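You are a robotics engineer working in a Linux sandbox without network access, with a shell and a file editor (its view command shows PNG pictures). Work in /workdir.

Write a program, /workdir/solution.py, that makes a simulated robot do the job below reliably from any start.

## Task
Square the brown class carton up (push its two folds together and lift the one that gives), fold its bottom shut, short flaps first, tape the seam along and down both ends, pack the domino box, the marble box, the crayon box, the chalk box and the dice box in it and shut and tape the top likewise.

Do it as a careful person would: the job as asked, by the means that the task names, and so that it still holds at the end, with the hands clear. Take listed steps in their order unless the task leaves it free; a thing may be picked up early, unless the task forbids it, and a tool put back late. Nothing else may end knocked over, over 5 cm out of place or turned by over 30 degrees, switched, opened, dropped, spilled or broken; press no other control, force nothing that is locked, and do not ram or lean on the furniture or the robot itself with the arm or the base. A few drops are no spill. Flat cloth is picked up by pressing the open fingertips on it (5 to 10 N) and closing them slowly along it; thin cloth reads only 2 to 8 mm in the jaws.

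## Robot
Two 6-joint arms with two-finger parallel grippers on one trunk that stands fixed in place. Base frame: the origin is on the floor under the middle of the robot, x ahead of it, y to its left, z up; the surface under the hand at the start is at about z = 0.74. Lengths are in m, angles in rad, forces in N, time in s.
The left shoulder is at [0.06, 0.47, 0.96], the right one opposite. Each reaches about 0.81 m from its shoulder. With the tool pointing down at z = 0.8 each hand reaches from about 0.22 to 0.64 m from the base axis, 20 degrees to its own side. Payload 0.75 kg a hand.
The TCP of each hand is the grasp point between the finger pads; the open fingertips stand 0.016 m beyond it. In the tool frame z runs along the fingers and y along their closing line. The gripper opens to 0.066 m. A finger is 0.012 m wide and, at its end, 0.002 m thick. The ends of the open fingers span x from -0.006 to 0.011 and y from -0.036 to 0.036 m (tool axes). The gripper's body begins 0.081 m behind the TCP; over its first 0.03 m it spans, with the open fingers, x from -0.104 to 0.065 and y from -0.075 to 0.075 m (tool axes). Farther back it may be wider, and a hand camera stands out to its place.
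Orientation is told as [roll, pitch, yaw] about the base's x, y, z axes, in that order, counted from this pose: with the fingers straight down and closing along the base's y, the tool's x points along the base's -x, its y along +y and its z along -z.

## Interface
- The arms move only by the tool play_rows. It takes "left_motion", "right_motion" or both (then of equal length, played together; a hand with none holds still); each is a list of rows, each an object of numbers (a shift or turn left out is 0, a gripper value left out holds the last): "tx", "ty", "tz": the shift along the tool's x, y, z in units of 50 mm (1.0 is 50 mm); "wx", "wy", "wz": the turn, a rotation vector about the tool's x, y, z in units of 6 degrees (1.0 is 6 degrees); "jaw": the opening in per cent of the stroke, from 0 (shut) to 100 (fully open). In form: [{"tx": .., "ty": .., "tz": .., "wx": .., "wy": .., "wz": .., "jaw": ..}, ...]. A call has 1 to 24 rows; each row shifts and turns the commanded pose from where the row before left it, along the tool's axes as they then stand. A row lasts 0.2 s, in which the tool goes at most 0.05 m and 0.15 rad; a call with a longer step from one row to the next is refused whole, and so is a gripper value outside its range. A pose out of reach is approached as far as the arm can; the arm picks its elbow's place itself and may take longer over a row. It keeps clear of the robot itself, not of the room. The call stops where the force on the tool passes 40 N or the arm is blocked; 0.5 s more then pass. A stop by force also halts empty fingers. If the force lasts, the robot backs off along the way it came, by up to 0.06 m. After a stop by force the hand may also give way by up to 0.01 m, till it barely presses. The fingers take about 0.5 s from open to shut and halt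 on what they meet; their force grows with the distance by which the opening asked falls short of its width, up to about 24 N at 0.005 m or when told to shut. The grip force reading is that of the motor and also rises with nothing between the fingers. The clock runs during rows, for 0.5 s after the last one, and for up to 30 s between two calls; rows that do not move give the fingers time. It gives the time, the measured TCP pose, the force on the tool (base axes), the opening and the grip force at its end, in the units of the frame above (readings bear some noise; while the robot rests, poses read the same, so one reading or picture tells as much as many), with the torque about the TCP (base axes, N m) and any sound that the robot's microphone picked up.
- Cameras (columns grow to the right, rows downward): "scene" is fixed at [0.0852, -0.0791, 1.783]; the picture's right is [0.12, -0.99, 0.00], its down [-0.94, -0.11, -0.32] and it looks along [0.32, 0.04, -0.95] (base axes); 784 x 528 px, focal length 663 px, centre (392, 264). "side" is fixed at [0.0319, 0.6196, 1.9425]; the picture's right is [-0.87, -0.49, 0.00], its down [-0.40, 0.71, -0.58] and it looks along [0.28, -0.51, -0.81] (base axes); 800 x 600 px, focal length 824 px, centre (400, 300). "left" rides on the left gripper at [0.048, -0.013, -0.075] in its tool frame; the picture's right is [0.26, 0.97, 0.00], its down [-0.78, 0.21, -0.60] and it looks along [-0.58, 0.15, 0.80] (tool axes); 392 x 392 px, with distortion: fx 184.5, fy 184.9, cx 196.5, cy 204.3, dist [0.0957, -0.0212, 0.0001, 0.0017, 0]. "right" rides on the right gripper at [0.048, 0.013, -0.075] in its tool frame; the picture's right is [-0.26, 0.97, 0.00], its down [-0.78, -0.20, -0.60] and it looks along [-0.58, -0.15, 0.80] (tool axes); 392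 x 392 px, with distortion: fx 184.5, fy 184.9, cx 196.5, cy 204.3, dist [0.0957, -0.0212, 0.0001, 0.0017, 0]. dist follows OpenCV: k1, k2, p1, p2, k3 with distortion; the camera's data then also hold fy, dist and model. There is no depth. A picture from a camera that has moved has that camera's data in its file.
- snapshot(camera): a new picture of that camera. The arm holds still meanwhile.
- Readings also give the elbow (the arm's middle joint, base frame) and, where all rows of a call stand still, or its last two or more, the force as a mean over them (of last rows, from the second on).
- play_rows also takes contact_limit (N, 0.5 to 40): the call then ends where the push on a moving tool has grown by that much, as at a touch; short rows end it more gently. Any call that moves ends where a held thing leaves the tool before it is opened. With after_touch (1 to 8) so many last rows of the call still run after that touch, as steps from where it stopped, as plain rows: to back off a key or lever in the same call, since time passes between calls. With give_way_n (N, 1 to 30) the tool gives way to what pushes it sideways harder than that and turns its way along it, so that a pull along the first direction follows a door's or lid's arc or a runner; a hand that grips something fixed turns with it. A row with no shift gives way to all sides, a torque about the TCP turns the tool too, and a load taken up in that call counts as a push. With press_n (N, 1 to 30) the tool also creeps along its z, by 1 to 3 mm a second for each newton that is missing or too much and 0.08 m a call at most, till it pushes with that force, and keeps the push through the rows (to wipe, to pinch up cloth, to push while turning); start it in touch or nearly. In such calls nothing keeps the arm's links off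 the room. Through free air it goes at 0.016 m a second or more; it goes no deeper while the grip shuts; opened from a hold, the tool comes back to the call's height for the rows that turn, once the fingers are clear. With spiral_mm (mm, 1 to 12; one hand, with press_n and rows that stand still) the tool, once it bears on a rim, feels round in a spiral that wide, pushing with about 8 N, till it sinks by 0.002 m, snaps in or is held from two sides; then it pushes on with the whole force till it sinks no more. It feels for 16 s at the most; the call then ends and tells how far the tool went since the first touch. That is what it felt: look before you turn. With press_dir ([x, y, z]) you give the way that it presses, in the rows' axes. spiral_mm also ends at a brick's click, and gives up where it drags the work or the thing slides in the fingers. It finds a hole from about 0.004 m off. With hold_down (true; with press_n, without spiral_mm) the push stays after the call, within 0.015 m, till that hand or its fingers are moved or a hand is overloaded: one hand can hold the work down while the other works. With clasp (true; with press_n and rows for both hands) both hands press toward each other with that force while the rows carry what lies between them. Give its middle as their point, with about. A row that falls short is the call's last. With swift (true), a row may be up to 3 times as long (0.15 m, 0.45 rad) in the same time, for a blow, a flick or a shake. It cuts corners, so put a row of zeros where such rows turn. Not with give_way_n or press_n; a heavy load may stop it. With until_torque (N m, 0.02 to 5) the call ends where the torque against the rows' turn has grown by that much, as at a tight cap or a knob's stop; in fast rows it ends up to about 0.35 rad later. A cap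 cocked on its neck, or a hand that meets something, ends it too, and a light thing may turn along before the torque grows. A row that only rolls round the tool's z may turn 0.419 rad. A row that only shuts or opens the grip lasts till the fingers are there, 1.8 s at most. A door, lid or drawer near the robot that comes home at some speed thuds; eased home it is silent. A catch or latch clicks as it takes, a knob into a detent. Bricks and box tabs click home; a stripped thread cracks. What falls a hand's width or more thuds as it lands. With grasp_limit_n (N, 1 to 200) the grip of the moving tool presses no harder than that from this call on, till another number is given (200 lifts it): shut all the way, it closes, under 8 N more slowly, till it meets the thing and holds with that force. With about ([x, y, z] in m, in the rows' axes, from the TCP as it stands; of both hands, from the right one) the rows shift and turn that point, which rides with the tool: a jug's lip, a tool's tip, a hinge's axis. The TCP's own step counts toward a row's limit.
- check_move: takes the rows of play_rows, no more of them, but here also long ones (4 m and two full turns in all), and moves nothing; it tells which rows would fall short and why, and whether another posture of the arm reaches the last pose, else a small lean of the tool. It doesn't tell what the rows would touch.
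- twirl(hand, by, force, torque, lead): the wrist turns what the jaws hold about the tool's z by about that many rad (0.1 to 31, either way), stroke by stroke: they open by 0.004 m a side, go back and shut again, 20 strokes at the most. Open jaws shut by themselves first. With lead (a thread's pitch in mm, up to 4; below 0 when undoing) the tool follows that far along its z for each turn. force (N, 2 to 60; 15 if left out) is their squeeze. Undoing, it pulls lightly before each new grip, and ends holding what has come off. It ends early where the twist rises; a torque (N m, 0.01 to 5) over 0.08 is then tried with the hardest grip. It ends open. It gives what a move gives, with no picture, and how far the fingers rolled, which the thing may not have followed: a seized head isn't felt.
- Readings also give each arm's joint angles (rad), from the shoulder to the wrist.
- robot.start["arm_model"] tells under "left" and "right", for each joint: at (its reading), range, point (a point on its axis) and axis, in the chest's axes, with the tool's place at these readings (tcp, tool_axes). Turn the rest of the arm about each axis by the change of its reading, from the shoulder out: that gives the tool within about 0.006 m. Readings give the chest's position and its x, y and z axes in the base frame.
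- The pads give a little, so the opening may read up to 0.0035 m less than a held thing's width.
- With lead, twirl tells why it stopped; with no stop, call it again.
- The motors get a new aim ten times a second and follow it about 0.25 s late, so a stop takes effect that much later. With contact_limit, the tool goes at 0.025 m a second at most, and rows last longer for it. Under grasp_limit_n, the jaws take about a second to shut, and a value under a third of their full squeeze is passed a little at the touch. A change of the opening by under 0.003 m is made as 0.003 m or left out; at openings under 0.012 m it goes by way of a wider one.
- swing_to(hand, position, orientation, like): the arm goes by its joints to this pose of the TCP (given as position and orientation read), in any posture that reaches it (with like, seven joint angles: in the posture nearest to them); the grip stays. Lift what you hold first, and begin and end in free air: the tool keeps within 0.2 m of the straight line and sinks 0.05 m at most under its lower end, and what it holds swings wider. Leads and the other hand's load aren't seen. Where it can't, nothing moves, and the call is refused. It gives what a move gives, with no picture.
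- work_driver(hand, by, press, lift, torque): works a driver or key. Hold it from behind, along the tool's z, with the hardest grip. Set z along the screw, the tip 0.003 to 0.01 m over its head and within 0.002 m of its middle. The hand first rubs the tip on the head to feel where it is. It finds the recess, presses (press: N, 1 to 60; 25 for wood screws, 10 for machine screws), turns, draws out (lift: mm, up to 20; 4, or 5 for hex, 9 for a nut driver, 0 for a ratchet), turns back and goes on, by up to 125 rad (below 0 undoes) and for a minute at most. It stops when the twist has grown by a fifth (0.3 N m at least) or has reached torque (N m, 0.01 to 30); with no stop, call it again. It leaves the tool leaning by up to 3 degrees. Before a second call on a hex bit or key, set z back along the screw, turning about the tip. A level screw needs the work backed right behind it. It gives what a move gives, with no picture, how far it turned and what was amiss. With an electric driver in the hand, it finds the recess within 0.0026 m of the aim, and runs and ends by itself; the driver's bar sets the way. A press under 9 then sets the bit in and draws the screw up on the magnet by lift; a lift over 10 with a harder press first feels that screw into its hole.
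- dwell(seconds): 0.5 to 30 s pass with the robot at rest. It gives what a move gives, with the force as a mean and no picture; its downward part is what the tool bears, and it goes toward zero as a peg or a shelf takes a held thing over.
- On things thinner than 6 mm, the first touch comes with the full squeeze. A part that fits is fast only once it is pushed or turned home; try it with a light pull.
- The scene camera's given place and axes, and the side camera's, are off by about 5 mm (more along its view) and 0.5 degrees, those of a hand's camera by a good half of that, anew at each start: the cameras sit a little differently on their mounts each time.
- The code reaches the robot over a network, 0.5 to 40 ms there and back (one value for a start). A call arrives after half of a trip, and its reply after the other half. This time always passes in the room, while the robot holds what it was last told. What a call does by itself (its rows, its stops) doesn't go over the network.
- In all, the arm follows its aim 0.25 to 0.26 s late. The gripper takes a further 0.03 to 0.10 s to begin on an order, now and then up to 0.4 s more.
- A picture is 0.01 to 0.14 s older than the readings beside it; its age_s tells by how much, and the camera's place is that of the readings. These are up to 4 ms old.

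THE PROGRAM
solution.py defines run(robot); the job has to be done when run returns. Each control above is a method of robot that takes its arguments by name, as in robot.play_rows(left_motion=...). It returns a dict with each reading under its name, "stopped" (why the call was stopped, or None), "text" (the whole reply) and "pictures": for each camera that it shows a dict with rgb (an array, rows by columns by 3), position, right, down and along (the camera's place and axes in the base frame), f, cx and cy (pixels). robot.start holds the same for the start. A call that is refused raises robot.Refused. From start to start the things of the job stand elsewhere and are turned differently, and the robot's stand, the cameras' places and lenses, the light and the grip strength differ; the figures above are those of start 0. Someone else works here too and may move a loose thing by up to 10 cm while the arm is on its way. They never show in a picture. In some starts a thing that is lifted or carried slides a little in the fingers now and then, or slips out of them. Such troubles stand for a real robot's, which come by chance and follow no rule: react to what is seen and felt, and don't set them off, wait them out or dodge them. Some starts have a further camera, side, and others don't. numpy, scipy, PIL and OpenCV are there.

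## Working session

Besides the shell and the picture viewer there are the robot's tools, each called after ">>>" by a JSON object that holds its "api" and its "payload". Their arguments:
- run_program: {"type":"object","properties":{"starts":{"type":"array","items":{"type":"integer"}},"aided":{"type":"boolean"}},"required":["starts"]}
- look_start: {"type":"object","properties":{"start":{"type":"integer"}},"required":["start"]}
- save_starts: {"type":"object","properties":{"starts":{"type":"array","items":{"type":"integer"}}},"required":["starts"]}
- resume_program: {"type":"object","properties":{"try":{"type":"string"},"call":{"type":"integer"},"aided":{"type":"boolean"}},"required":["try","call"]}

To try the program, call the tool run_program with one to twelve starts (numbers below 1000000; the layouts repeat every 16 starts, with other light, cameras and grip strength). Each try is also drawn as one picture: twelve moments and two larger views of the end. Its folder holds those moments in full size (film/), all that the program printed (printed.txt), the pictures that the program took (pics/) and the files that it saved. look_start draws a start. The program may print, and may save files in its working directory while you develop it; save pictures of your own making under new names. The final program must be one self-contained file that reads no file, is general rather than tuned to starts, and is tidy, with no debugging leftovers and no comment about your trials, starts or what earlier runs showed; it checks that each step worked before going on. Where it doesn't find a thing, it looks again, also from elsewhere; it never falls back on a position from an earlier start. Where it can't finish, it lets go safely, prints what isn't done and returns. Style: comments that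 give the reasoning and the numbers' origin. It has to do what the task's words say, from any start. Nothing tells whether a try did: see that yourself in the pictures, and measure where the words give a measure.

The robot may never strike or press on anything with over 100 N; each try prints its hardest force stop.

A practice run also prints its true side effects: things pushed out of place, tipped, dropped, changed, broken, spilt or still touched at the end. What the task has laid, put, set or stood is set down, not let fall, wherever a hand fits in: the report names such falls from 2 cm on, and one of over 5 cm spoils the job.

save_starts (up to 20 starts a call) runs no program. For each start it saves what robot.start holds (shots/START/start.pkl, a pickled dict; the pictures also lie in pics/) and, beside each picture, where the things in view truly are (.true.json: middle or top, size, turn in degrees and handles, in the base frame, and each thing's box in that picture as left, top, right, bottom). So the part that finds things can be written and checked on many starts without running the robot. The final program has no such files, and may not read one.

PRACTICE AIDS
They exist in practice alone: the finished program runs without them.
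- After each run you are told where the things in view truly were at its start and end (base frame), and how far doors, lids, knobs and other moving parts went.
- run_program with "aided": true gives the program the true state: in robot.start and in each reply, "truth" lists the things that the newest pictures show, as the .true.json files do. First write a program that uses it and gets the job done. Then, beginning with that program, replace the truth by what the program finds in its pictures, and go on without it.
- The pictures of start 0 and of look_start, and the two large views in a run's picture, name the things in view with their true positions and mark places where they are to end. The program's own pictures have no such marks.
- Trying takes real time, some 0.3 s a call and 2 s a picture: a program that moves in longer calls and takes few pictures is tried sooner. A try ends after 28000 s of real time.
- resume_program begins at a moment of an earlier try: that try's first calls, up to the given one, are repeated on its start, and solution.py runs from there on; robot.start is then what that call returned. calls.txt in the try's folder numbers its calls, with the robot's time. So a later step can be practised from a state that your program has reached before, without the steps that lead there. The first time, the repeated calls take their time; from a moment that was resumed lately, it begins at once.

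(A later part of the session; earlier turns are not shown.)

```bash
cd /workdir; sed -n 1,520p src/40_job.py
```

```text
# ---------------------------------------------------------------- the job
class Job:
    def __init__(self, robot):
        self.arms = Arms(robot)
        self.things = dict(BOUNDS)      # what the hands and the carton have to keep clear of
        self.eyes = Eyes(self.arms, self.things)
        self.blank = self.carton = self.gun = None
        self.gun_home = None            # where the gun is put back
        self.stroke = np.array([-0.005, -0.04])      # from and to which height the roller goes down an end
        self.load = None                # the hand that carries the gun or a box, and the way to put that back

    def clearance(self, points, but=()):
        return min(thing.distance(points) for name, thing in self.things.items() if name not in but)

    def hand_room(self, hand, poses, opening=STROKE):
        return min(reach(hand, poses), self.clearance(np.vstack([hand_points(pose, opening) for pose in poses]), ['beyond']))

    def park(self, *hands):
        self.arms.travel({hand: PARKED[hand] for hand in hands or HANDS}, dict.fromkeys(hands or HANDS, 100))
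        for hand in hands or HANDS:
            if np.linalg.norm(self.arms.missing(hand)) > 0.016:      # more than friction explains: the count of the rows is out
                self.arms.sent[hand] = self.arms.read_pose(hand)

    @staticmethod
    def clear_of(hand, pose, by):
        """The pose backed off along the fingers by this much, or as far as the arm allows; or else one above it."""
        choice = [backed(pose, by * part) for part in (1, 0.85, 0.7, 0.55, 0.4)] + [shifted(backed(pose, by * part), by * 0.6 * Z) for part in (0.25, 0)]
        return next((each for each in choice if reach(hand, [each], -1) > 0.004), pose)

    @staticmethod
    def raised(hand, pose, by):
        """The pose lifted by this much, or as far as the arm allows, and drawn toward the shoulder if need be."""
        inward = unit(level(SHOULDER[hand] - pose[0]))
        choice = (shifted(pose, by * part * Z + near * inward) for part in (1, 0.75, 0.5, 0.25) for near in (0, 0.02, 0.04, 0.07))
        return next((each for each in choice if reach(hand, [each], -1) > 0.004), pose)

    def arrive(self, goals, jaws, back=0.05, tolerance=0.003):
        """Travel to well behind the goals, take out the arms' errors nearer to them, and go in along the fingers."""
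        self.arms.travel({hand: self.clear_of(hand, pose, back + 0.06) for hand, pose in goals.items()}, jaws)
        for hand in goals:
            self.arms.correct(hand)
        self.arms.follow({hand: [self.clear_of(hand, pose, back)] for hand, pose in goals.items()}, step=0.025)
        self.arms.settle(*goals, rounds=2, tolerance=tolerance)
        self.arms.follow({hand: [pose] for hand, pose in goals.items()}, step=0.02)
        self.arms.settle(*goals, rounds=2, tolerance=tolerance)

    def withdraw(self, *hands, by=0.11):
        for hand in hands:
            self.arms.yield_up(hand)
        self.arms.follow({hand: [self.clear_of(hand, self.arms.aim[hand], by)] for hand in hands}, step=0.02)

    def unload(self, hand):
        """Lift a hand that presses on the carton straight up: on a slant it would drag the carton along."""
        self.arms.yield_up(hand)
        self.arms.shift(hand, 0.035 * Z, step=0.012)
        self.arms.settle(hand, rounds=1)

    def pinch(self, *hands):
        self.arms.grip(dict.fromkeys(hands, 0))
        for hand in hands:
            if not 0.0012 < self.arms.width(hand) < 0.012:
                raise Snag(f'the {hand} hand has no flap in its fingers')

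    def survey(self):
        self.park()
        self.eyes.calibrate()
        self.things.update(self.eyes.goods(self.eyes.blank()))
        self.find_gun()

    # -------------------------------------------------------- squaring up
    def stop_room(self, blank, ahead):
        return min(ROOM, self.hand_room('left', [stop_pose(blank, ahead, corner) for corner in (0, 50, 95)], 0))

    def stop_place(self, blank):
        return max((0, -0.015, 0.015), key=lambda ahead: self.stop_room(blank, ahead))

    def room_to_square(self, blank, floor=-1):
        def rooms():
            yield self.clearance(blank.footprint()) + 0.012
            yield self.hand_room('right', [lifter_pose(blank, 0), lifter_pose(blank, 97)])
            yield self.stop_room(blank, self.stop_place(blank))
            yield self.hand_room('right', self.tube_pinch(replace(blank, corner=45), 0, 35))
        return least_of(rooms(), floor)

    def make_room(self):
        """Slide the flat carton to where both folds can be reached and it can rise freely."""
        for _ in range(4):
            blank = self.blank
            if self.room_to_square(blank) > 0.8 * ROOM:
                return
            grid = itertools.product(np.arange(0.38, 0.5, 0.015), np.arange(-0.26, 0.0, 0.01), range(-110, -69, 5))
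            places = sorted((Blank(np.array([x, y, 0]), yaw) for x, y, yaw in grid),
                            key=lambda b: np.linalg.norm(b.footprint() - blank.footprint()))
            goal = roomiest(places, self.room_to_square, 'square the carton')
            self.note('slide', blank, goal, self.room_to_square(blank), self.room_to_square(goal))
            if self.room_to_square(blank) > max(0.004, self.room_to_square(goal) - 0.01):
                return
            self.slide_flat(goal)

    def slide_flat(self, goal):
        """The fingertips hold better on card than the card does on the table, so it follows them."""
        arms, blank, height = self.arms, self.blank, 0.028

        def presser(part):
            at = Blank(blank.middle + part * (goal.middle - blank.middle), blank.yaw + part * (goal.yaw - blank.yaw))
            return {'right': tip_at(at.at(0.09, z=height), frame(lean(at.u, 5), at.u))}

        self.arrive(presser(0), {'right': 100})
        arms.touch_down('right')
        height += (arms.pose('right')[0] - presser(0)['right'][0])[2]
        arms.go('right', presser(0)['right'])
        arms.press('right', 12)
        self.note('pressed', height, arms.force('right'))
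        arms.track(presser, np.linspace(0, 1, 7)[1:], pieces=3, free=Z)
        arms.settle('right', rounds=2, free=Z)
        self.withdraw('right')
        self.park('right')
        self.blank = replace(goal, corner=blank.corner)
        self.see_blank()

    def see_blank(self):
        self.blank = self.blank and self.eyes.tube(self.blank)
        if not self.blank or self.blank.corner < 10:
            self.blank = self.eyes.blank()

    def opened(self):
        """Whether the carton stands open so far that the hand gets at its flap over the deck."""
        return self.blank.corner > 30 and max(self.hand_room('right', self.tube_pinch(self.blank, tilt, 45)) for tilt in (10, 0, -15)) > 0.003

    def push_folds(self, blank):
        """Fingertips that drag on the table would wedge there, so those of the right hand travel just over it."""
        arms = self.arms
        arms.go('right', shifted(lifter_pose(blank, blank.corner), Z * (arms.pose('right')[0][2] + 0.0035 - lifter_pose(blank, 0)[0][2])))
        arms.settle('right', tolerance=0.002, rounds=3)
        slack = arms.force('right') @ blank.u
        for _ in range(16):
            arms.follow({'left': [arms.aim['left']], 'right': [shifted(arms.aim['right'], -0.007 * blank.u)]})
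            self.note('push', *[(arms.force(hand) @ blank.u, arms.force(hand)[2], arms.missing(hand) @ blank.u, arms.pose(hand)[0][2]) for hand in HANDS])
            if arms.force('right')[2] > 9:
                raise Snag('the fingers have climbed onto the fold')
            if arms.force('right') @ blank.u - max(slack, 0) > 12:
                return
            arms.correct('right', free=blank.u)
            arms.correct('left', free=Z, gain=0.6)
        raise Snag('the folds were not felt between the hands')

    def square(self):
        """The left hand stops one fold, the right hand pushes the other one toward it and lifts it as it gives."""
        self.see_blank()
        if self.opened():
            return
        self.make_room()
        # The card's thickness makes a flat carton look open by 10 degrees, and the fingers must not pass over the fold.
        arms, blank = self.arms, replace(self.blank, corner=max(0, self.blank.corner - 15))
        ahead = self.stop_place(blank)
        goals = {'left': stop_pose(blank, ahead), 'right': lifter_pose(blank, 0)}
        arms.travel({hand: shifted(pose, 0.09 * Z) for hand, pose in goals.items()}, {'left': 0, 'right': 100})
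        arms.follow({hand: [shifted(pose, 0.02 * Z)] for hand, pose in goals.items()})
        arms.settle(*HANDS, rounds=2)
        arms.touch_down(*HANDS)
        self.note('down', arms.pose('left')[0], arms.force('left'), arms.pose('right')[0], arms.force('right'))
        flat = blank.corner < 8
        if flat:
            self.push_folds(blank)
        else:       # it gives at once, with nothing to feel; the stop and the fingers take up 24 mm of play
            arms.go('right', shifted(lifter_pose(blank, blank.corner), -0.024 * blank.u), step=0.012)
        # The fingers rise with the fold, for it would bind if it had to slide on them, and ease off if the push grows.
        felt = {'left': arms.pose('left')[0] - goals['left'][0], 'right': arms.pose('right')[0] - lifter_pose(blank, blank.corner)[0]}
        push = max(0.013, -arms.missing('right') @ blank.u)
        radius = WIDTH - push
        for corner in np.arange(blank.corner + 5, 101, 5):
            spoke = blank.u * cos(corner) + Z * sin(corner)
            poses = {'right': lifter_pose(blank, corner, radius)}
            if corner > 30:
                poses['left'] = stop_pose(blank, ahead, corner)
            arms.follow({hand: [shifted(pose, felt[hand])] for hand, pose in poses.items()}, step=0.01)
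            if flat and corner < 25 and arms.force('right') @ spoke < 4:
                raise Snag('the fingers have slipped off the fold')
            if 25 < corner < 70 and arms.force('right') @ blank.u > 13.5:      # an opening carton takes about 7 N here
                arms.go('right', shifted(lifter_pose(blank, 5, WIDTH + 0.005), felt['right']), step=0.012)
                raise Snag('the carton rises without opening')
            if corner > 75 and arms.missing('left')[2] > 0.035:
                raise Snag('the left hand does not get up the wall')
            for hand in poses:
                arms.correct(hand, free=spoke if hand == 'right' else None, gain=0.6, limit=0.055)
            # Once the fold is up, half the push does; the whole of it would keep the soft left arm down on the table.
            eased = WIDTH - max(0.013, push * np.interp(corner, (15, 30), (1, 0.5)))
            radius = max(eased, radius + np.clip(0.001 * (arms.force('right') @ spoke - 12), 0, 0.006)) if corner > 15 else radius
        # Opened past square and kept there, the creases hold it up against its own weight.
        arms.wait(20)
        for corner in range(90, 29, -10):
            arms.go('right', shifted(lifter_pose(blank, corner), felt['right'] - 0.025 * Z + 0.0004 * (90 - corner) * blank.u), step=0.012)
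        arms.follow({'left': [backed(arms.aim['left'], 0.08)], 'right': [backed(arms.aim['right'], 0.1)]}, step=0.02)
        self.park()
        self.blank = self.eyes.tube(replace(blank, corner=45))
        if not self.opened():
            raise Snag('the carton has not opened')

    @staticmethod
    def tube_pinch(tube, tilt, bend):
        """Fingers astride the uppermost bottom flap of the lying tube, straight above its centre of weight. The flap is
        level when they go round it. They bend it up, or their grip would press the tube flat. The three poses of that."""
        hinge = tube.at(WIDTH / 2 * cos(tube.corner), -WALL / 2, 0.002 + WIDTH * sin(tube.corner))
        up = Z * sin(bend) - tube.ahead * cos(bend)
        axes = frame(-up * cos(tilt) - tube.u * sin(tilt), tube.u)
        astride = hinge - tube.ahead * (FLAP - 0.022), axes
        return [backed(astride, 0.06), astride, (hinge + up * (FLAP - 0.022), axes)]

    def room_to_hold(self, carton, floor=-1):
        def rooms():
            yield self.clearance(carton.footprint()) + 0.005
            for hand, pose in haul_poses(carton).items():
                yield reach(hand, [backed(pose, 0.05), pose])
        return least_of(rooms(), floor)

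    def stand_up(self):
        """Take the tube by a bottom flap and stand it on its top flaps, so that the bottom is uppermost."""
        if self.carton:
            return      # the last try has left it standing after all
        self.square()
        arms, tube = self.arms, self.blank
        along = -WIDTH / 2 * cos(tube.corner)

        def path(option):
            tilt, bend, carton = option
            poses = self.tube_pinch(tube, tilt, bend)
            point, axes = pinch_pose(carton, 'far', along, tilt, 0)
            start, end = poses[-1], (point, axes @ turn(Z, 180))
            for part in np.linspace(0, 1, 9):
                point, axes = between(start, end, part)
                # The tube's lowest edge swings through below the hand and has to stay over the table.
                hang = (1.7 * FLAP + WALL) * sin(90 * part) + WIDTH * sin(tube.corner) * cos(90 * part)
                poses.append((point + Z * max(0.025, TABLE + hang + 0.03 - point[2]), axes))
            return poses + [end]

        def room(option, floor):
            def rooms():
                yield self.clearance(option[2].footprint()) / 2
                poses = path(option)
                yield self.hand_room('right', poses + [backed(poses[-1], 0.04)])
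            return least_of(rooms(), floor)

        # Relieved of its own weight, the tube opens by some 10 degrees more.
        places = Carton(np.array([0.4, -0.18, 0]), -55, RIM_ON_FLAPS, tube.corner + 11).nearby(0.05, 15)
        option = roomiest(((tilt, bend, carton) for carton in places for bend in (20, 30, 38, 45) for tilt in (10, 20, 0, -15)),
                          room, 'stand the carton up', enough=0.02)
        self.note('stand', option, room(option, -1))
        poses = path(option)
        arms.travel({'right': shifted(poses[0], 0.09 * Z)}, {'right': 100})
        arms.go('right', poses[0])
        arms.settle('right', rounds=2)
        arms.go('right', poses[1], step=0.02)
        arms.go('right', shifted(poses[2], 0.004 * Z), step=0.012)
        arms.settle('right', rounds=2)
        self.pinch('right')
        arms.follow({'right': poses[3:-1]}, step=0.025)
        arms.settle('right', rounds=2)
        arms.go('right', poses[-1], step=0.008)
        arms.settle('right', rounds=2, free=Z)
        self.leave(option[2], 'right')

    def leave(self, carton, *hands):
        """Let go of the carton, which should now be like this, and see how it is. The hands first rise off the flaps,
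        for an arm lags on its way up, and a finger would hook the short flap."""
        self.carton = carton
        self.arms.let_go(dict.fromkeys(hands, 100))
        self.arms.follow({hand: [self.raised(hand, backed(self.arms.aim[hand], 0.015), 0.06)] for hand in hands}, step=0.02)
        self.arms.follow({hand: [self.clear_of(hand, self.arms.aim[hand], 0.07)] for hand in hands})
        self.park(*hands)
        self.carton = self.eyes.carton(carton)

    def take_hold(self, hands=HANDS):
        poses = haul_poses(self.carton)
        self.arrive({hand: poses[hand] for hand in hands}, dict.fromkeys(hands, 100), tolerance=0.005)
        self.pinch(*hands)

    def haul(self, goal, hands=HANDS, lift=0.0, pieces=2):
        """With the long flaps in hand, bring the carton to the goal's place, corner angle and flap angles."""
        start = self.carton

        def poses(part):
            carton = start.toward(goal, part)
            both = haul_poses(replace(carton, rim=carton.rim + lift * min(1, 4 * part, 4 - 4 * part)))
            return {hand: both[hand] for hand in hands}

        self.arms.track(poses, np.linspace(0, 1, 9)[1:], pieces, limit=0.025)
        self.carton = goal

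    def fetch(self):
        """Have the right hand drag the carton to where the left hand can take hold of it too."""
        for _ in range(3):
            if self.room_to_hold(self.carton) > 0.012:
                return
            places = replace(self.carton, middle=np.array([0.38, -0.16, 0]), yaw=-45).nearby(0.04)
            goal = roomiest(places, self.room_to_hold, 'hold the carton', enough=0.03)
            self.note('fetch', goal, self.room_to_hold(goal))
            self.take_hold(['right'])
            self.haul(goal, ['right'], pieces=3)
            self.arms.settle('right', rounds=2, limit=0.025)
            self.leave(goal, 'right')
        raise Snag('the carton is out of the left hand\'s reach')

    def spread_and_leave(self):
        """Bend the long flaps outward, out of the way; card keeps about half of a bend."""
        self.haul(self.carton.folded(-32, *SIDES))
        self.check('spread')
        self.haul(self.carton.folded(-13, *SIDES), pieces=1)
        self.arms.settle(*HANDS, rounds=2, limit=0.025)
        self.leave(self.carton, *HANDS)

    def room_to_shut(self, carton, floor=-1):
        def rooms():
            yield self.clearance(carton.footprint()) + 0.008
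            yield reach('left', [folder_pose(carton, angle) for angle in range(-12, 59, 14)], 0)
            for pose in straddle_pose(carton), anchor_pose(carton, 90), end_pusher_pose(carton, 'left', 115):
                yield reach('left', [pose])
            for pose in end_pusher_pose(carton, 'right', -15), span_pose(carton, 0.06):
                yield reach('right', [pose])
            yield gun_room(carton, TOP, 0.13)
            yield gun_room(carton, END, 0) - 0.05       # the carton may turn by 10 degrees while it is shut
        return least_of(rooms(), floor)

    def bench(self, rim):
        """The place at which the carton is shut and taped: both hands and the gun have to reach it."""
        best = roomiest(Carton(np.array([0.36, -0.162, 0]), -52, rim).nearby(0.04, 10), self.room_to_shut, 'shut the carton', enough=0.022)
        self.note('bench', best, self.room_to_shut(best))
        return best

    def keep_at_bench(self, needed):
        """The light carton wanders as it is worked on, and is brought back when that leaves too little room."""
        goal = replace(self.bench(self.carton.rim), corner=self.carton.corner, flaps=self.carton.flaps)
        goal.yaw = near_angle(goal.yaw, self.carton.yaw)
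        needed = min(needed, self.room_to_shut(goal) - 0.008)
        self.note('room', self.room_to_shut(self.carton), needed)
        if max(self.carton.flaps[side] for side in SIDES) > 20:
            self.slide(goal, lambda carton: self.room_to_shut(carton) > needed)
        for _ in range(2):
            if self.room_to_shut(self.carton) > needed:
                return
            self.fetch()
            self.take_hold()
            self.haul(goal, lift=0.01)
            self.arms.settle(*HANDS, rounds=2, free=Z, limit=0.025)
            self.leave(goal, *HANDS)

    def shear(self, corner):
        """Hold the standing carton at this corner angle for a while."""
        start = self.carton
        goal = roomiest(replace(start, corner=corner).nearby(), lambda goal, floor: least_of(
            (self.room_to_hold(start.toward(goal, part), floor) for part in (1, 0.6)), floor), 'pull the carton square')
        self.note('shear', self.room_to_hold(start), goal, self.room_to_hold(goal))
        self.haul(goal, pieces=3)
        self.arms.settle(*HANDS, rounds=2, limit=0.025)
        self.check('sheared')
        self.arms.wait(30)
        self.haul(replace(self.carton, corner=90), pieces=3)

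    def true_up(self):
        """The creases spring back to a slant, at which the push on the short flaps would flatten the carton. Pulled
        as far past square and kept there, they settle near square. The long flaps are then spread."""
        past = 47
        for attempt in range(5):
            slant = 90 - self.carton.corner
            if abs(slant) < 6 and max(self.carton.flaps[side] for side in SIDES) < -6:
                return
            self.fetch()
            self.take_hold()
            if abs(slant) >= 6:
                # A crease keeps about three quarters of any further bend.
                past = min(past + slant / 0.75, 60) if attempt and slant > 0 else past
                self.shear(90 + (past if slant > 0 else -35))
            self.haul(replace(self.bench(self.carton.rim), flaps=self.carton.flaps), lift=0.012)
            self.spread_and_leave()
        raise Snag('the carton does not stay square')

    # -------------------------------------------------------- shutting
    def fold_short_flaps(self):
        """Both at once, so that the two pushes cancel and the light carton stays where it is."""
        self.keep_at_bench(0.004)
        arms, carton = self.arms, self.carton

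        def poses(angle):
            return {end: end_pusher_pose(carton, end, angle) for end in ENDS}

        self.arrive(poses(min(carton.flaps[end] for end in ENDS) - 15), dict.fromkeys(HANDS, 50))
        # Card keeps more of a sharper bend, but the boxes leave room for only 20 degrees past level.
        for angles in np.array_split(np.linspace(-5, 110 if carton.rim == RIM_ON_BOTTOM else 115, 13), 5):
            arms.track(poses, angles)
            if max(arms.force(hand)[2] for hand in HANDS) > 18:
                raise Snag('a short flap does not give')
        arms.settle(*HANDS, rounds=2)
        self.check('short in')
        arms.wait(30)
        arms.track(poses, (100, 80, 60, 45))
        self.withdraw(*HANDS)
        self.park()
        self.carton = self.eyes.carton(carton.folded(68, *ENDS))
        if min(self.carton.flaps[end] for end in ENDS) < 45:
            raise Snag('a short flap has not stayed down')

    def crease_far_flap(self):
        """The far flap is creased in the left hand's grip, since a push would only shove the carton along."""
        arms, carton = self.arms, self.carton
        self.arrive({'left': folder_pose(carton, carton.flaps['far'])}, {'left': 100})
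        self.pinch('left')

        def folder(angle):
            return {'left': folder_pose(carton, angle)}

        arms.track(folder, np.linspace(carton.flaps['far'], 58, 10)[1:], pieces=3, limit=0.025)
        self.check('far in')
        arms.wait(4)
        arms.track(folder, (48, 38), limit=0.025)
        arms.let_go({'left': 70})
        self.carton = carton.folded(90, *ENDS).folded(35, 'far')
        self.withdraw('left', by=0.07)
        # The wrist turns right round for the next hold, so the hand changes places high over the flaps.
        arms.go('left', self.raised('left', arms.aim['left'], 0.11))
        arms.travel({'left': self.raised('left', self.clear_of('left', anchor_pose(carton, 15), 0.08), 0.07)})

    def fold_far_flap(self):
        """A long flap jams on short flaps that have sprung up, so the right hand holds those down until it is over them."""
        self.keep_at_bench(0.018)
        arms, carton = self.arms, self.carton
        over = carton.flaps['far'] > 45
        if not over:
            self.arrive({'right': span_pose(carton, 0.05)}, {'right': 100}, back=0.03)
            arms.go('right', span_pose(carton, -0.011), step=0.012)
            arms.settle('right', rounds=2)
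        if carton.flaps['far'] <= 20:
            self.crease_far_flap()

        def pusher(angle):
            return {'left': anchor_pose(carton, angle)}

        self.arrive(pusher(15), {'left': 0}, back=0.02)
        arms.track(pusher, range(22, 72, 6), pieces=3)
        if np.linalg.norm(arms.missing('left')) > 0.024:
            raise Snag('the far flap jams')
        if not over:
            arms.yield_up('right')
            arms.shift('right', 0.12 * Z, step=0.02)
        arms.track(pusher, (80, 90), pieces=2, free=Z)
        arms.press('left', 13)
        arms.settle('left', rounds=2, free=Z)
        self.park('right')
        self.see_held('far')

    def see_held(self, *sides):
        """See where the carton has got to, now that the left hand holds these flaps down. Let go, they would rise to 50."""
        before = self.carton
        self.carton = self.eyes.carton(before.folded(90, *sides)).folded(50, *sides)
        moved = np.linalg.norm(self.carton.corners() - before.corners(), axis=1).max()
        if moved > 0.05 or self.arms.missing('left')[2] > 0.015:
            raise Snag('the carton has slid from under the left hand')

    def fold_near_flap(self):
        """The left hand holds the carton down meanwhile, and then takes over both flaps."""
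        arms, carton = self.arms, self.carton

        def pusher(angle):
            return {'right': side_pusher_pose(carton, angle)}

        first = min(carton.flaps['near'], 20) - 15
        self.arrive(pusher(first), {'right': 100})
        arms.track(pusher, np.linspace(first, 68, 10)[1:], pieces=4)
        if carton.flaps['near'] <= 20 and arms.force('right')[2] < 3.5:      # an uncreased flap pushes back with 5 N or more
            raise Snag('the near flap is not under the finger')
        self.carton = carton.folded(45, 'near')
        arms.track(pusher, (78, 88), pieces=2, free=Z)
        arms.press('right', 7)
        self.unload('left')
        self.straddle()
        self.withdraw('right', by=0.1)
        self.park('right')
        self.see_held(*SIDES)

    def shut(self):
        """Fold whatever is not down yet, the short flaps first. The left hand stays on the long flaps."""
        if min(self.carton.flaps[side] for side in SIDES) > 20 and self.seam_taped().sum() > 2:
            self.keep_at_bench(0.012)
            self.straddle()
            return
        if self.carton.flaps['far'] <= 20 and min(self.carton.flaps[end] for end in ENDS) < 45:
            self.true_up()
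            self.fold_short_flaps()
        self.fold_far_flap()
        self.fold_near_flap()

    def straddle(self):
        pose = straddle_pose(self.carton)
        self.arrive({'left': shifted(pose, 0.015 * Z)}, {'left': 100}, back=0.02)
        self.arms.go('left', pose, step=0.006)
        self.arms.press('left', 13)
        self.arms.settle('left', rounds=2, free=Z)

    # -------------------------------------------------------- taping
    @staticmethod
    def way_to(gun):
        """Poses from high above the gun down to its handle. If the gun points straight away from the shoulder, the
        wrist would be stretched out and rolled to its stop: the hand then comes in on a curve and grips a little askew."""
        def path(option):
            skew, side = option
            keys = [shifted(holding(replace(gun, yaw=gun.yaw + side * (skew + swing)).pose()), height * Z)
                    for swing, height in ((35, 0.26), (25, 0.11), (0, 0.04), (0, 0))]
            return [between(a, b, part) for a, b in zip(keys, keys[1:-1]) for part in np.arange(4) / 4] + keys[-2:]

        return path(roomiest(itertools.product((0, 4, 8, 12), (-1, 1)), lambda option, floor: reach('right', path(option)),
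                             'take the gun', enough=0.015))

    def grip_gun(self, newtons, side=1):
        self.arms.grip({'right': 0}, newtons)
        if not 0.017 < self.arms.width('right') < (0.028 if side else 0.033):
            raise Snag('the handle of the gun is not in the fingers')

    def take_gun(self):
        arms = self.arms
        arms.travel({'right': self.way_to(self.gun)[0]}, {'right': 90})
```

```bash
cd /workdir; sed -n 520,969p src/40_job.py
```

```text
        arms.travel({'right': self.way_to(self.gun)[0]}, {'right': 90})
        self.find_gun([self.eyes.view('right')])
        path = self.way_to(self.gun)
        arms.travel({'right': path[0]})
        arms.follow({'right': path[1:-2]})
        arms.correct('right')
        arms.go('right', path[-2])
        arms.settle('right')
        gun, seen = self.gun, self.find_gun([self.eyes.view('right')])
        if np.linalg.norm(seen.handle - gun.handle) > 0.02:
            raise Snag('the gun has been moved')
        path, self.gun = self.way_to(self.gun), None
        arms.go('right', path[-1], step=0.015)
        arms.settle('right', rounds=1)
        self.grip_gun(FULL_GRIP)
        self.load = 'right', self.put_gun_back
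        arms.follow({'right': path[-2::-1]}, step=0.025)

    def find_gun(self, views=()):
        """If it is far from where it was last seen and has not been touched since, someone has given it a new place."""
        last, home = self.gun, self.gun_home
        gun = self.gun = views and self.eyes.gun_in(views, last) or self.eyes.gun()
        if not home:
            self.gun_home = gun
        elif last and not gun.near(last, 0.025, 15):
            self.gun_home = Gun(home.handle + gun.handle - last.handle, home.yaw + gun.yaw - last.yaw)
        self.things.update(gun.blocks())
        return gun

    def room_behind(self, gun, floor=None):
        """Between the deck and the hand that takes the gun; the robot guards its body by the joints' readings."""
        pose = holding(gun.pose())
        joints = inverse('right', pose)
        poses = [pose] if joints is None else [pose, forward('right', joints - self.arms.offsets['right'])]
        return min(BOUNDS['deck'].distance(hand_points(each, STROKE)) for each in poses)

    def gun_rest(self):
        """Where the gun is kept meanwhile: in its own place, or as far ahead of that as the hand needs."""
        home = self.gun_home
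        places = (replace(home, handle=home.handle + ahead * way(home.yaw)) for ahead in np.arange(0, 0.14, 0.005))
        return roomiest(places, self.room_behind, 'keep the gun', enough=0.018)

    def plan_lay_gun(self, gun, goal):
        """The hand's ways up from the gun and up from where it leaves it. A gun on edge is tipped over, best to the left,
        where its frame is. One that lies nearly right is dragged. Any other is hung up, turned, and laid down near
        the deck, from where there is room to let its head trail: a head that is pushed jams and swerves."""
        slopes, pitches = (0, 2), (0, 15, -15, 30, -30)
        if not gun.near(goal, 0.3, 45):
            slopes, goal = range(0, 91, 10), replace(goal, handle=goal.handle - way(goal.yaw) * (goal.handle[0] - 0.3) / cos(goal.yaw))

        def arc(place, camera, sweep):
            paths = ([tail_pose(place, camera, pitch, slope, sweep) for slope in slopes] for pitch in pitches)
            return roomiest(paths, room, 'lay the gun down', 0.015, -np.inf)

        def room(path, floor=None):
            hull = hand_points(path[0], STROKE)
            return min(reach('right', [backed(path[0], 0.05)] + path), self.clearance(hull, ['beyond', 'gun', 'reel']), self.carton.block().distance(hull))

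        ways = ((arc(gun, camera, 0.6), arc(goal, camera, 1.1)) for camera in (1, -1))
        if not gun.side:
            tips = (tipping(gun, camera, pitch, roll) for roll in (-50, 50) for pitch in pitches for camera in (1, -1))
            ways = ((poses[-1:], poses) for poses in tips)
        return roomiest(ways, lambda both, floor: min(map(room, both)), 'lay the gun down', 0.015, -0.01)

    def lay_gun(self, goal):
        arms = self.arms
        for back in 0.12, 0.05:
            up, down = self.plan_lay_gun(self.gun, goal)
            arms.travel({'right': self.clear_of('right', up[0], back)}, {'right': 100})
            arms.settle('right', rounds=2)
            self.gun = self.eyes.gun_in([self.eyes.view('right')], self.gun) or self.gun
        (up, down), side, self.gun = self.plan_lay_gun(self.gun, goal), self.gun.side, None
        hung = len(up) > 2
        arms.go('right', up[0], step=0.015)
        arms.settle('right', rounds=2)
        self.grip_gun(15 if hung else FULL_GRIP, side)       # enough for its weight, and little enough to let it swing

        def lay():
            arms.travel({'right': shifted(down[-1], 0.03 * Z * hung)}, step=0.015)
            arms.wait(3)
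            arms.track(lambda index: {'right': down[int(index)]}, range(len(down))[::-1], pieces=2, limit=0.02)
            arms.let_go({'right': 100})
            self.load = None
            self.withdraw('right')

        self.load = 'right', lay
        arms.follow({'right': up[1:] + [shifted(up[-1], 0.03 * Z * hung)]}, step=0.015)
        lay()
        self.park('right')

    def bring_gun(self, goal, good_enough):
        for _ in range(5):
            if good_enough(self.find_gun()):
                return
            self.note('lay gun', self.gun, goal())
            self.lay_gun(goal())
        raise Snag('the gun does not lie right')

    def ready_gun(self):
        """A gun that has fallen, or lies too near the deck, is first laid where it can be taken."""
        self.bring_gun(self.gun_rest, lambda gun: gun.near(self.gun_rest(), 0.08, 30) and self.room_behind(gun) > 0.008)

    def return_gun(self):
        self.bring_gun(lambda: self.gun_home, lambda gun: gun.near(self.gun_home, 0.03, 20))

    def put_gun_back(self):
        arms, path = self.arms, self.way_to(self.gun_rest())
        arms.travel({'right': path[0]}, step=0.035)
        arms.follow({'right': path[1:-3]})
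        arms.correct('right')
        arms.follow({'right': path[-3:-1]})
        arms.settle('right', rounds=3)
        arms.go('right', shifted(path[-1], 0.002 * Z), step=0.01)
        arms.let_go({'right': 90})
        self.load = None
        arms.follow({'right': path[-2::-1]})

    def tape_half(self):
        """From the middle along the seam and down the right end, while the left hand holds the carton and its flaps."""
        self.ready_gun()
        self.shut()
        if gun_room(self.carton, END, 0) < 0.02:
            raise Snag('the end of the carton has got out of the gun\'s reach')
        self.take_gun()
        taper = Taper(self.arms, self.carton)
        taper.draw(-0.02)
        self.carton = self.carton.folded(90, *SIDES)
        self.note('seam', taper.side, taper.level)
        taper.end(*self.stroke)
        taper.fly((0.16, 0.05, 90), (0.1, 0.1, 66))
        self.put_gun_back()
        self.unload('left')
        self.withdraw('left', by=0.08)
        self.park()
        self.find_gun()
        self.carton = self.eyes.carton(self.carton)
        if not self.seam_taped()[6:].all():
            raise Snag('the tape has a gap')
        poses = (end_viewing_pose(self.carton, skew) for skew in (0, -15, -30, -45))
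        self.arms.travel({'right': roomiest(poses, lambda pose, floor: reach('right', [pose]), 'look at the end')})
        taped = self.eyes.view('right').taped(self.carton, END, (-0.011, -0.03, -0.048))
        self.park('right')
        if not taped.all():
            self.stroke = np.clip(self.stroke + (0.005, -0.005) * ~taped[::2], -0.05, 0.007)
            raise Snag('the tape does not reach down the end')

    def seam_taped(self):
        """Whether each twelfth of the seam, from left to right, has tape on it."""
        return self.eyes.view().taped(self.carton, TOP, (np.arange(12) - 5.5) * LENGTH / 12)

    def turn_round(self):
        """The gun would twist in the fingers if it pushed on the left end, so the carton is turned half round instead."""
        goal = self.bench(self.carton.rim)
        self.slide(replace(goal, yaw=goal.yaw + 180, flaps=self.carton.flaps), lambda carton: self.room_to_shut(half_turned(carton)) > 0.012)
        self.carton = half_turned(self.carton)

    # -------------------------------------------------------- carrying between the hands
    def plan_clasps(self, path, edge, options):
        """The best holds for the left hand on this edge and the right hand on the opposite one, and the room they leave."""
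        def room(clasp):
            ends = [backed(clasp.pose(box, -ROOM), 0.03) for box in (path[0], path[-1])]
            return self.hand_room(clasp.hand, [ends[0]] + [clasp.pose(box, 0) for box in path] + [ends[1]])

        clasps = [roomiest((Clasp(hand, edge * (sign, sign, 1), *option) for option in options), lambda clasp, floor: room(clasp),
                           'clasp the carton', least=-np.inf) for hand, sign in zip(HANDS, (1, -1))]
        return min(map(room, clasps)), clasps

    def carry(self, path, clasps, give, outcome):
        """Clasp the carton so that each soft arm gives way by `give` (about 2 mm a newton), and take it through these poses."""
        arms = self.arms

        def poses(box, squeeze):
            return {clasp.hand: clasp.pose(box, squeeze) for clasp in clasps}

        def move(box, squeeze, step):
            arms.follow({hand: [pose] for hand, pose in poses(box, squeeze).items()}, step=step)
            for clasp in clasps:
                arms.correct(clasp.hand, free=box[1] @ clasp.out, gain=0.6, limit=0.035)
            lack = give + np.mean([arms.missing(clasp.hand) @ box[1] @ clasp.out for clasp in clasps])
            self.note('   carry', squeeze, lack, *[arms.force(hand) @ box[1] @ clasps[0].out for hand in HANDS], *[arms.missing(hand) for hand in HANDS])
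            return lack

        self.arrive(poses(path[0], -ROOM), dict.fromkeys(HANDS, 100), 0.03, 0.005)
        squeeze = -0.008
        while (lack := move(path[0], squeeze, 0.008)) > 0.002:
            squeeze += min(lack, 0.01)
            if squeeze > give + 0.025:
                raise Snag('the carton is not felt between the hands')
        for count, box in enumerate(path[1:]):
            if count == len(path) // 2:
                self.carton = outcome       # should the rest fail, the search for it sets out from the nearer end
            squeeze = min(squeeze + 0.5 * move(box, squeeze, 0.016), give + 0.025)
        move(path[-1], squeeze - give, 0.008)
        arms.follow({hand: [pose] for hand, pose in poses(path[-1], -ROOM).items()}, step=0.008)
        self.withdraw(*HANDS)
        self.park()
        self.carton = self.eyes.carton(outcome)

    def slide(self, goal, good_enough):
        """Slide the shut carton to the goal, in as few strokes as the left arm's reach allows."""
        holds = list(itertools.product((62, 70, 78), (-1, 1), (20, 0)))

        def strokes():
            rest, slack = goal.yaw - self.carton.yaw, 0.005 - min(0, self.clearance(self.carton.footprint()))
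            for count in range(1 + int(abs(rest) / 115), 6):
                for aside, bulge in (0, 0), (0, -0.02), (-0.02, -0.02), (0.02, 0), (-0.03, -0.04):
                    stage = replace(goal, yaw=self.carton.yaw + rest / count, middle=goal.middle + aside * Y * (count > 1))
                    cartons = [self.carton.toward(stage, part) for part in np.linspace(0, 1, 7)]
                    for carton in cartons[1:-1]:
                        carton.middle = carton.middle + bulge * Y
                    free = self.clearance(np.vstack([carton.footprint() for carton in cartons[1:]])) + slack
                    if free > 0:
                        path = [carton.pose() for carton in cartons]
                        room, clasps = self.plan_clasps(path, cartons[3].edge_toward(way(115), 0.012), holds)
                        yield min(room, free), path, clasps, stage

        for _ in range(6):
            if abs(goal.yaw - self.carton.yaw) < 25 and good_enough(self.carton):
                return
            room, path, clasps, stage = roomiest(strokes(), lambda stroke, floor: stroke[0], 'turn the carton', enough=0.01, least=-0.005)
            self.note('stroke', room, *clasps, stage)
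            self.carry(path, clasps, 0.007, stage)
        raise Snag('the carton does not turn')

    def turn_over(self):
        """The carton is lifted clear of everything, rolled over about the diagonal between the hands and set down."""
        def plan(start):
            edge = start.edge_toward(Y, -0.02)      # near the open side, which is to be the top
            diagonal = start.yaw + bearing(edge)
            aloft = Carton(np.array([0.39, -0.08, 0]), start.yaw + near_angle(95 - diagonal, 0), TABLE + 0.3).pose()
            down = replace(start, yaw=2 * diagonal - start.yaw, rim=RIM_ON_BOTTOM, flaps=dict.fromkeys(start.flaps, 0.0))
            landed = down.pose()[0], start.pose()[1] @ turn(level(edge), 180)
            rolls = [(aloft[0], aloft[1] @ turn(level(edge), -roll)) for roll in range(0, 181, 20)]
            raised = shifted(start.pose(), 0.04 * Z)
            path = [start.pose(), shifted(start.pose(), 0.015 * Z), raised, between(raised, rolls[0], 0.5), *rolls]
            path += [between(rolls[-1], shifted(landed, 0.1 * Z), 0.5)] + [shifted(landed, height * Z) for height in (0.07, 0.02, 0.003)]
            return *self.plan_clasps(path, edge, [(35, 1)]), path, replace(down, yaw=near_angle(down.yaw, -45, 180))

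        if self.carton.rim == RIM_ON_BOTTOM:
            return      # the last try has set it down after all
        places = replace(self.carton, middle=np.array([0.385, -0.165, 0]), yaw=near_angle(-120, self.carton.yaw, 180)).nearby(0.02, 5)
        goal = roomiest(places, lambda carton, floor: min(plan(carton)[0], self.clearance(carton.footprint())), 'turn the carton over', 0.02)
        self.slide(goal, lambda carton: plan(carton)[0] > 0.008)
        room, clasps, path, down = plan(self.carton)
        self.note('over', room)
        self.carry(path, clasps, 0.013, down)

    # -------------------------------------------------------- packing
    def floor(self, place):
        """The height of what a box at this place stands on."""
        if self.carton.holds(place):
            return FLOOR
        return TABLE + BOARD[2] * (self.things['board'].distance([level(place) + TABLE * Z]) <= 0)

    def box_in(self, views, name, near=None):
        def where(place):       # the gun is as blue as the chalk box
            return 0.15 < place[0] < 0.85 and abs(place[1]) < 0.8 and min(self.things[part].distance([place]) for part in ('gun', 'reel')) > 0.01

        return self.eyes.box_in(views, name, self.floor, where, near)

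    def room_to_grip(self, hand, name, box, grip, floor=-1):
        """The fingers pass between the boxes by a near look, and need less room there than elsewhere."""
        def rooms():
            pose = box_grip(box, *grip)
            yield reach(hand, [backed(pose, 0.06), pose, shifted(pose, 0.05 * Z)]) + 0.005
            hull = np.vstack([hand_points(each, STROKE) for each in (pose, backed(pose, 0.06))])
            yield min(self.clearance(hull, ['beyond', 'board', name]) + 0.014, self.carton.block().distance(hull) + 0.005)
        return least_of(rooms(), floor)

    def stowing_grip(self, name, box):
        """The right hand's better hold for stowing the box from this place, and the room it has."""
        return max((self.room_to_grip('right', name, box, grip), grip) for grip in ((1, PACKING_PITCH, -1), (-1, PACKING_PITCH, -1)))

    def plan_hand_over(self, name):
        """The left hand's hold on a box, and a place on the table where it can leave the box for the right hand."""
        box, size = self.things[name], BOXES[name]
        grips = ((toward, pitch, camera, tilt) for tilt in (0, 8, -8, 15, -15) for pitch in (25, 15, 35, 45) for camera in (-1, 1) for toward in (1, -1))
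        grip = roomiest(grips, lambda grip, floor: self.room_to_grip('left', name, box, grip, floor), f'take the {name} box', enough=0.021)

        def room(spot, floor):
            def rooms():
                yield min(self.clearance(spot.footprint(), [name]), self.carton.block().distance(spot.footprint())) + 0.005
                yield self.room_to_grip('left', name, spot, (1, *grip[1:3]), floor)
                yield self.stowing_grip(name, spot)[0]
            return least_of(rooms(), floor)

        grid = itertools.product(np.arange(0.25, 0.56, 0.015), np.arange(-0.08, 0.16, 0.015), range(0, 211, 15))
        spots = (Block(np.array([x, y, TABLE + size[2]]), yaw, *size)
                 for x, y, yaw in sorted(grid, key=lambda g: np.hypot(g[0] - 0.32, g[1] - 0.04) + abs(g[2] - 105) / 1500))
        spot = roomiest(spots, room, f'hand the {name} box over', enough=0.021)
        self.note('hand over', name, grip, self.room_to_grip('left', name, box, grip), spot.top, spot.yaw, room(spot, -1))
        return grip, spot

    def find_box(self, name):
        near = self.things[name].top
        self.things[name] = self.eyes.search(f'the {name} box', lambda views: self.box_in(views, name), HANDS[int(near[1] < 0)],
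                                             near, self.carton.rim + FLAP + 0.04)

    def take(self, hand, name, grip):
        """Pick a box up; the fingers have 5 mm to spare on either side, so the hand looks from near by first.
        Returns False if the box turns out to be elsewhere."""
        arms, box = self.arms, self.things[name]
        pose = self.clear_of(hand, box_grip(box, *grip), 0.07)
        above = self.raised(hand, pose, 0.18 if hand == 'right' else 0.08)
        arms.travel({hand: above}, {hand: 100})
        arms.go(hand, pose)
        arms.settle(hand, rounds=2)
        seen = self.box_in([self.eyes.view(hand)], name, box)
        if seen is None or np.linalg.norm(seen.top - box.top) > 0.025 or abs(near_angle(seen.yaw - box.yaw, 0, 180)) > 15:
            arms.go(hand, above)
            self.park(hand)
            if seen is None:
                self.find_box(name)
            else:
                self.things[name] = seen
            return False
        box = self.things[name] = replace(seen, yaw=near_angle(seen.yaw, box.yaw, 180))
        pose = box_grip(box, *grip)
        arms.go(hand, backed(pose, 0.032), step=0.02)
        arms.settle(hand, tolerance=0.002)
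        arms.go(hand, pose, step=0.012)
        arms.settle(hand, rounds=1, tolerance=0.002)
        self.note('at box', arms.missing(hand), arms.force(hand))
        if arms.missing(hand)[2] < -0.009:
            raise Snag(f'a finger has come down on the {name} box')
        arms.grip({hand: 0})
        if not -0.006 < arms.width(hand) - box.width < 0.009:      # the pads give, and a tilted hand reads more
            raise Snag(f'the {name} box is not in the fingers')
        self.load = hand, lambda: self.set_down(hand, box_grip(box, *grip[:3]))
        arms.go(hand, self.raised(hand, pose, ALOFT), step=0.02)
        return True

    def set_down(self, hand, pose):
        arms = self.arms
        arms.travel({hand: self.raised(hand, pose, ALOFT + 0.06 * (hand == 'right'))}, step=0.03)
        arms.go(hand, shifted(pose, 0.02 * Z), step=0.025)
        arms.settle(hand, rounds=2)
        arms.go(hand, shifted(pose, -0.003 * Z), step=0.008)
        arms.let_go({hand: 100})
        self.load = None
        arms.go(hand, self.clear_of(hand, arms.aim[hand], 0.05), step=0.02)
        arms.go(hand, self.raised(hand, arms.aim[hand], 0.16 if hand == 'right' else 0.08))

    def stow(self, name):
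        arms, path = self.arms, stowing(self.carton, name)
        arms.go('right', self.raised('right', arms.aim['right'], path[0][0][2] - arms.aim['right'][0][2] + 0.01), step=0.025)
        arms.travel({'right': path[0]}, step=0.03)
        arms.settle('right', rounds=2)
        for pose in path[1:]:
            arms.go('right', pose, step=0.012)
            self.note('stow', arms.missing('right'), arms.force('right'))
            # Friction keeps a sinking arm about 12 mm above its aim, until the bias has made up for that.
            if arms.missing('right')[2] < -0.022:
                raise Snag(f'the {name} box has met something on its way in')
            arms.correct('right', free=Z if arms.force('right')[2] > 4 else None)
        arms.let_go({'right': 100 * min(1, (BOXES[name][1] + 0.011) / STROKE)})
        self.load = None
        arms.follow({'right': [backed(path[-1], 0.03), shifted(path[2], 0.01 * Z), path[1], path[0]]}, step=0.015)

    def get_box(self, name):
        """Get a box into the right hand, by way of the table if only the left hand reaches it."""
        needed = 0.018
        for _ in range(6):
            room, grip = self.stowing_grip(name, self.things[name])
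            if room > needed:
                if self.take('right', name, grip):
                    return
                needed = 0.018
                continue
            grip, spot = self.plan_hand_over(name)
            if self.take('left', name, grip):
                self.things[name], needed = spot, 0
                self.set_down('left', box_grip(spot, 1, *grip[1:3]))
                self.park('left')
        raise Snag(f'the {name} box is never where it was seen')

    def pack(self, name):
        self.true_up()
        self.keep_at_bench(0.008)
        for other in [each for each in BOXES if each in self.things and each != name]:
            self.things[other] = self.box_in([self.eyes.view()], other) or self.things[other]
        self.find_box(name)
        if self.carton.holds(self.things[name].top):
            del self.things[name]
            return
        self.get_box(name)
        self.stow(name)
        self.arms.grip({'right': 100})
        seen = self.box_in([self.eyes.view('right')], name, slot(self.carton, name))
        self.note('packed', seen and (seen.top - slot(self.carton, name).top) @ turn(Z, self.carton.yaw))
        if seen is None or not self.carton.holds(seen.top):
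            raise Snag(f'the {name} box is not to be seen in the carton')
        del self.things[name]
        self.park()
        self.carton = self.eyes.carton(self.carton)

    # -------------------------------------------------------- the whole of it
    def come_away(self):
        """Put back what is carried, let go and park. Each move is tried, whatever became of the one before."""
        arms = self.arms
        moves = []
        if self.load and arms.width(self.load[0]) > 0.012:
            carrier, put_back = self.load
            moves += [lambda: arms.go(carrier, self.raised(carrier, arms.pose(carrier), max(0.06, 1.03 - arms.pose(carrier)[0][2])), step=0.02), put_back]
        for hand in reversed(HANDS):       # the right hand pushes, the left one holds
            arms.yield_up(hand)
            if np.linalg.norm(arms.pose(hand)[0] - PARKED[hand][0]) > 0.05:
                opening = arms.width(hand) + (0.045 if 0.0012 < arms.width(hand) < 0.012 else 0.012)       # a flap needs more than a box
                moves += [lambda hand=hand, opening=opening: arms.let_go({hand: 100 * min(1, opening / STROKE)}),
                          lambda hand=hand: arms.go(hand, self.raised(hand, self.clear_of(hand, arms.pose(hand), 0.03), 0.03), step=0.015),
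                          lambda hand=hand: arms.go(hand, self.raised(hand, arms.pose(hand), max(0.06, 1.05 - arms.pose(hand)[0][2])))]
        for move in moves + [self.park]:
            try:
                move()
            except Snag as snag:
                print(f'While coming away: {snag}.')
        self.load = None

    def persist(self, what, step):
        """Every step sets out from what is seen, so that it can be tried again. Returns whether it has been done."""
        for attempt in range(6):
            try:
                if attempt and self.carton:
                    self.carton = self.eyes.carton(self.carton)
                step()
                return True
            except (Snag, ValueError, cv2.error) as snag:       # a picture that shows too little makes a fit fail
                print(f'Trying to {what}: {snag}.')
                self.note('SNAG', what, snag, trail(snag))
                self.check('snag')
                self.come_away()
        return False

    def steps(self):
        def sealing(side):
            return [(f'shut the {side} and tape one half of it', self.tape_half), ('turn the carton round', self.turn_round),
                    (f'tape the other half of the {side}', self.tape_half)]

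        return [('look round', self.survey), ('square the carton up', self.square), ('stand the carton up', self.stand_up),
                ('pull the carton square', self.true_up), *sealing('bottom'), ('turn the carton over', self.turn_over),
                *((f'pack the {name} box', partial(self.pack, name)) for name in BOXES), *sealing('top'),
                ('put the tape gun back', self.return_gun)]


def run(robot):
    job = Job(robot)
    steps = job.steps()
    while steps and job.persist(*steps[0]):
        del steps[0]
    print('Not done: ' + '; '.join(what for what, _ in steps) + '.' if steps else 'The carton is packed and taped.')
```

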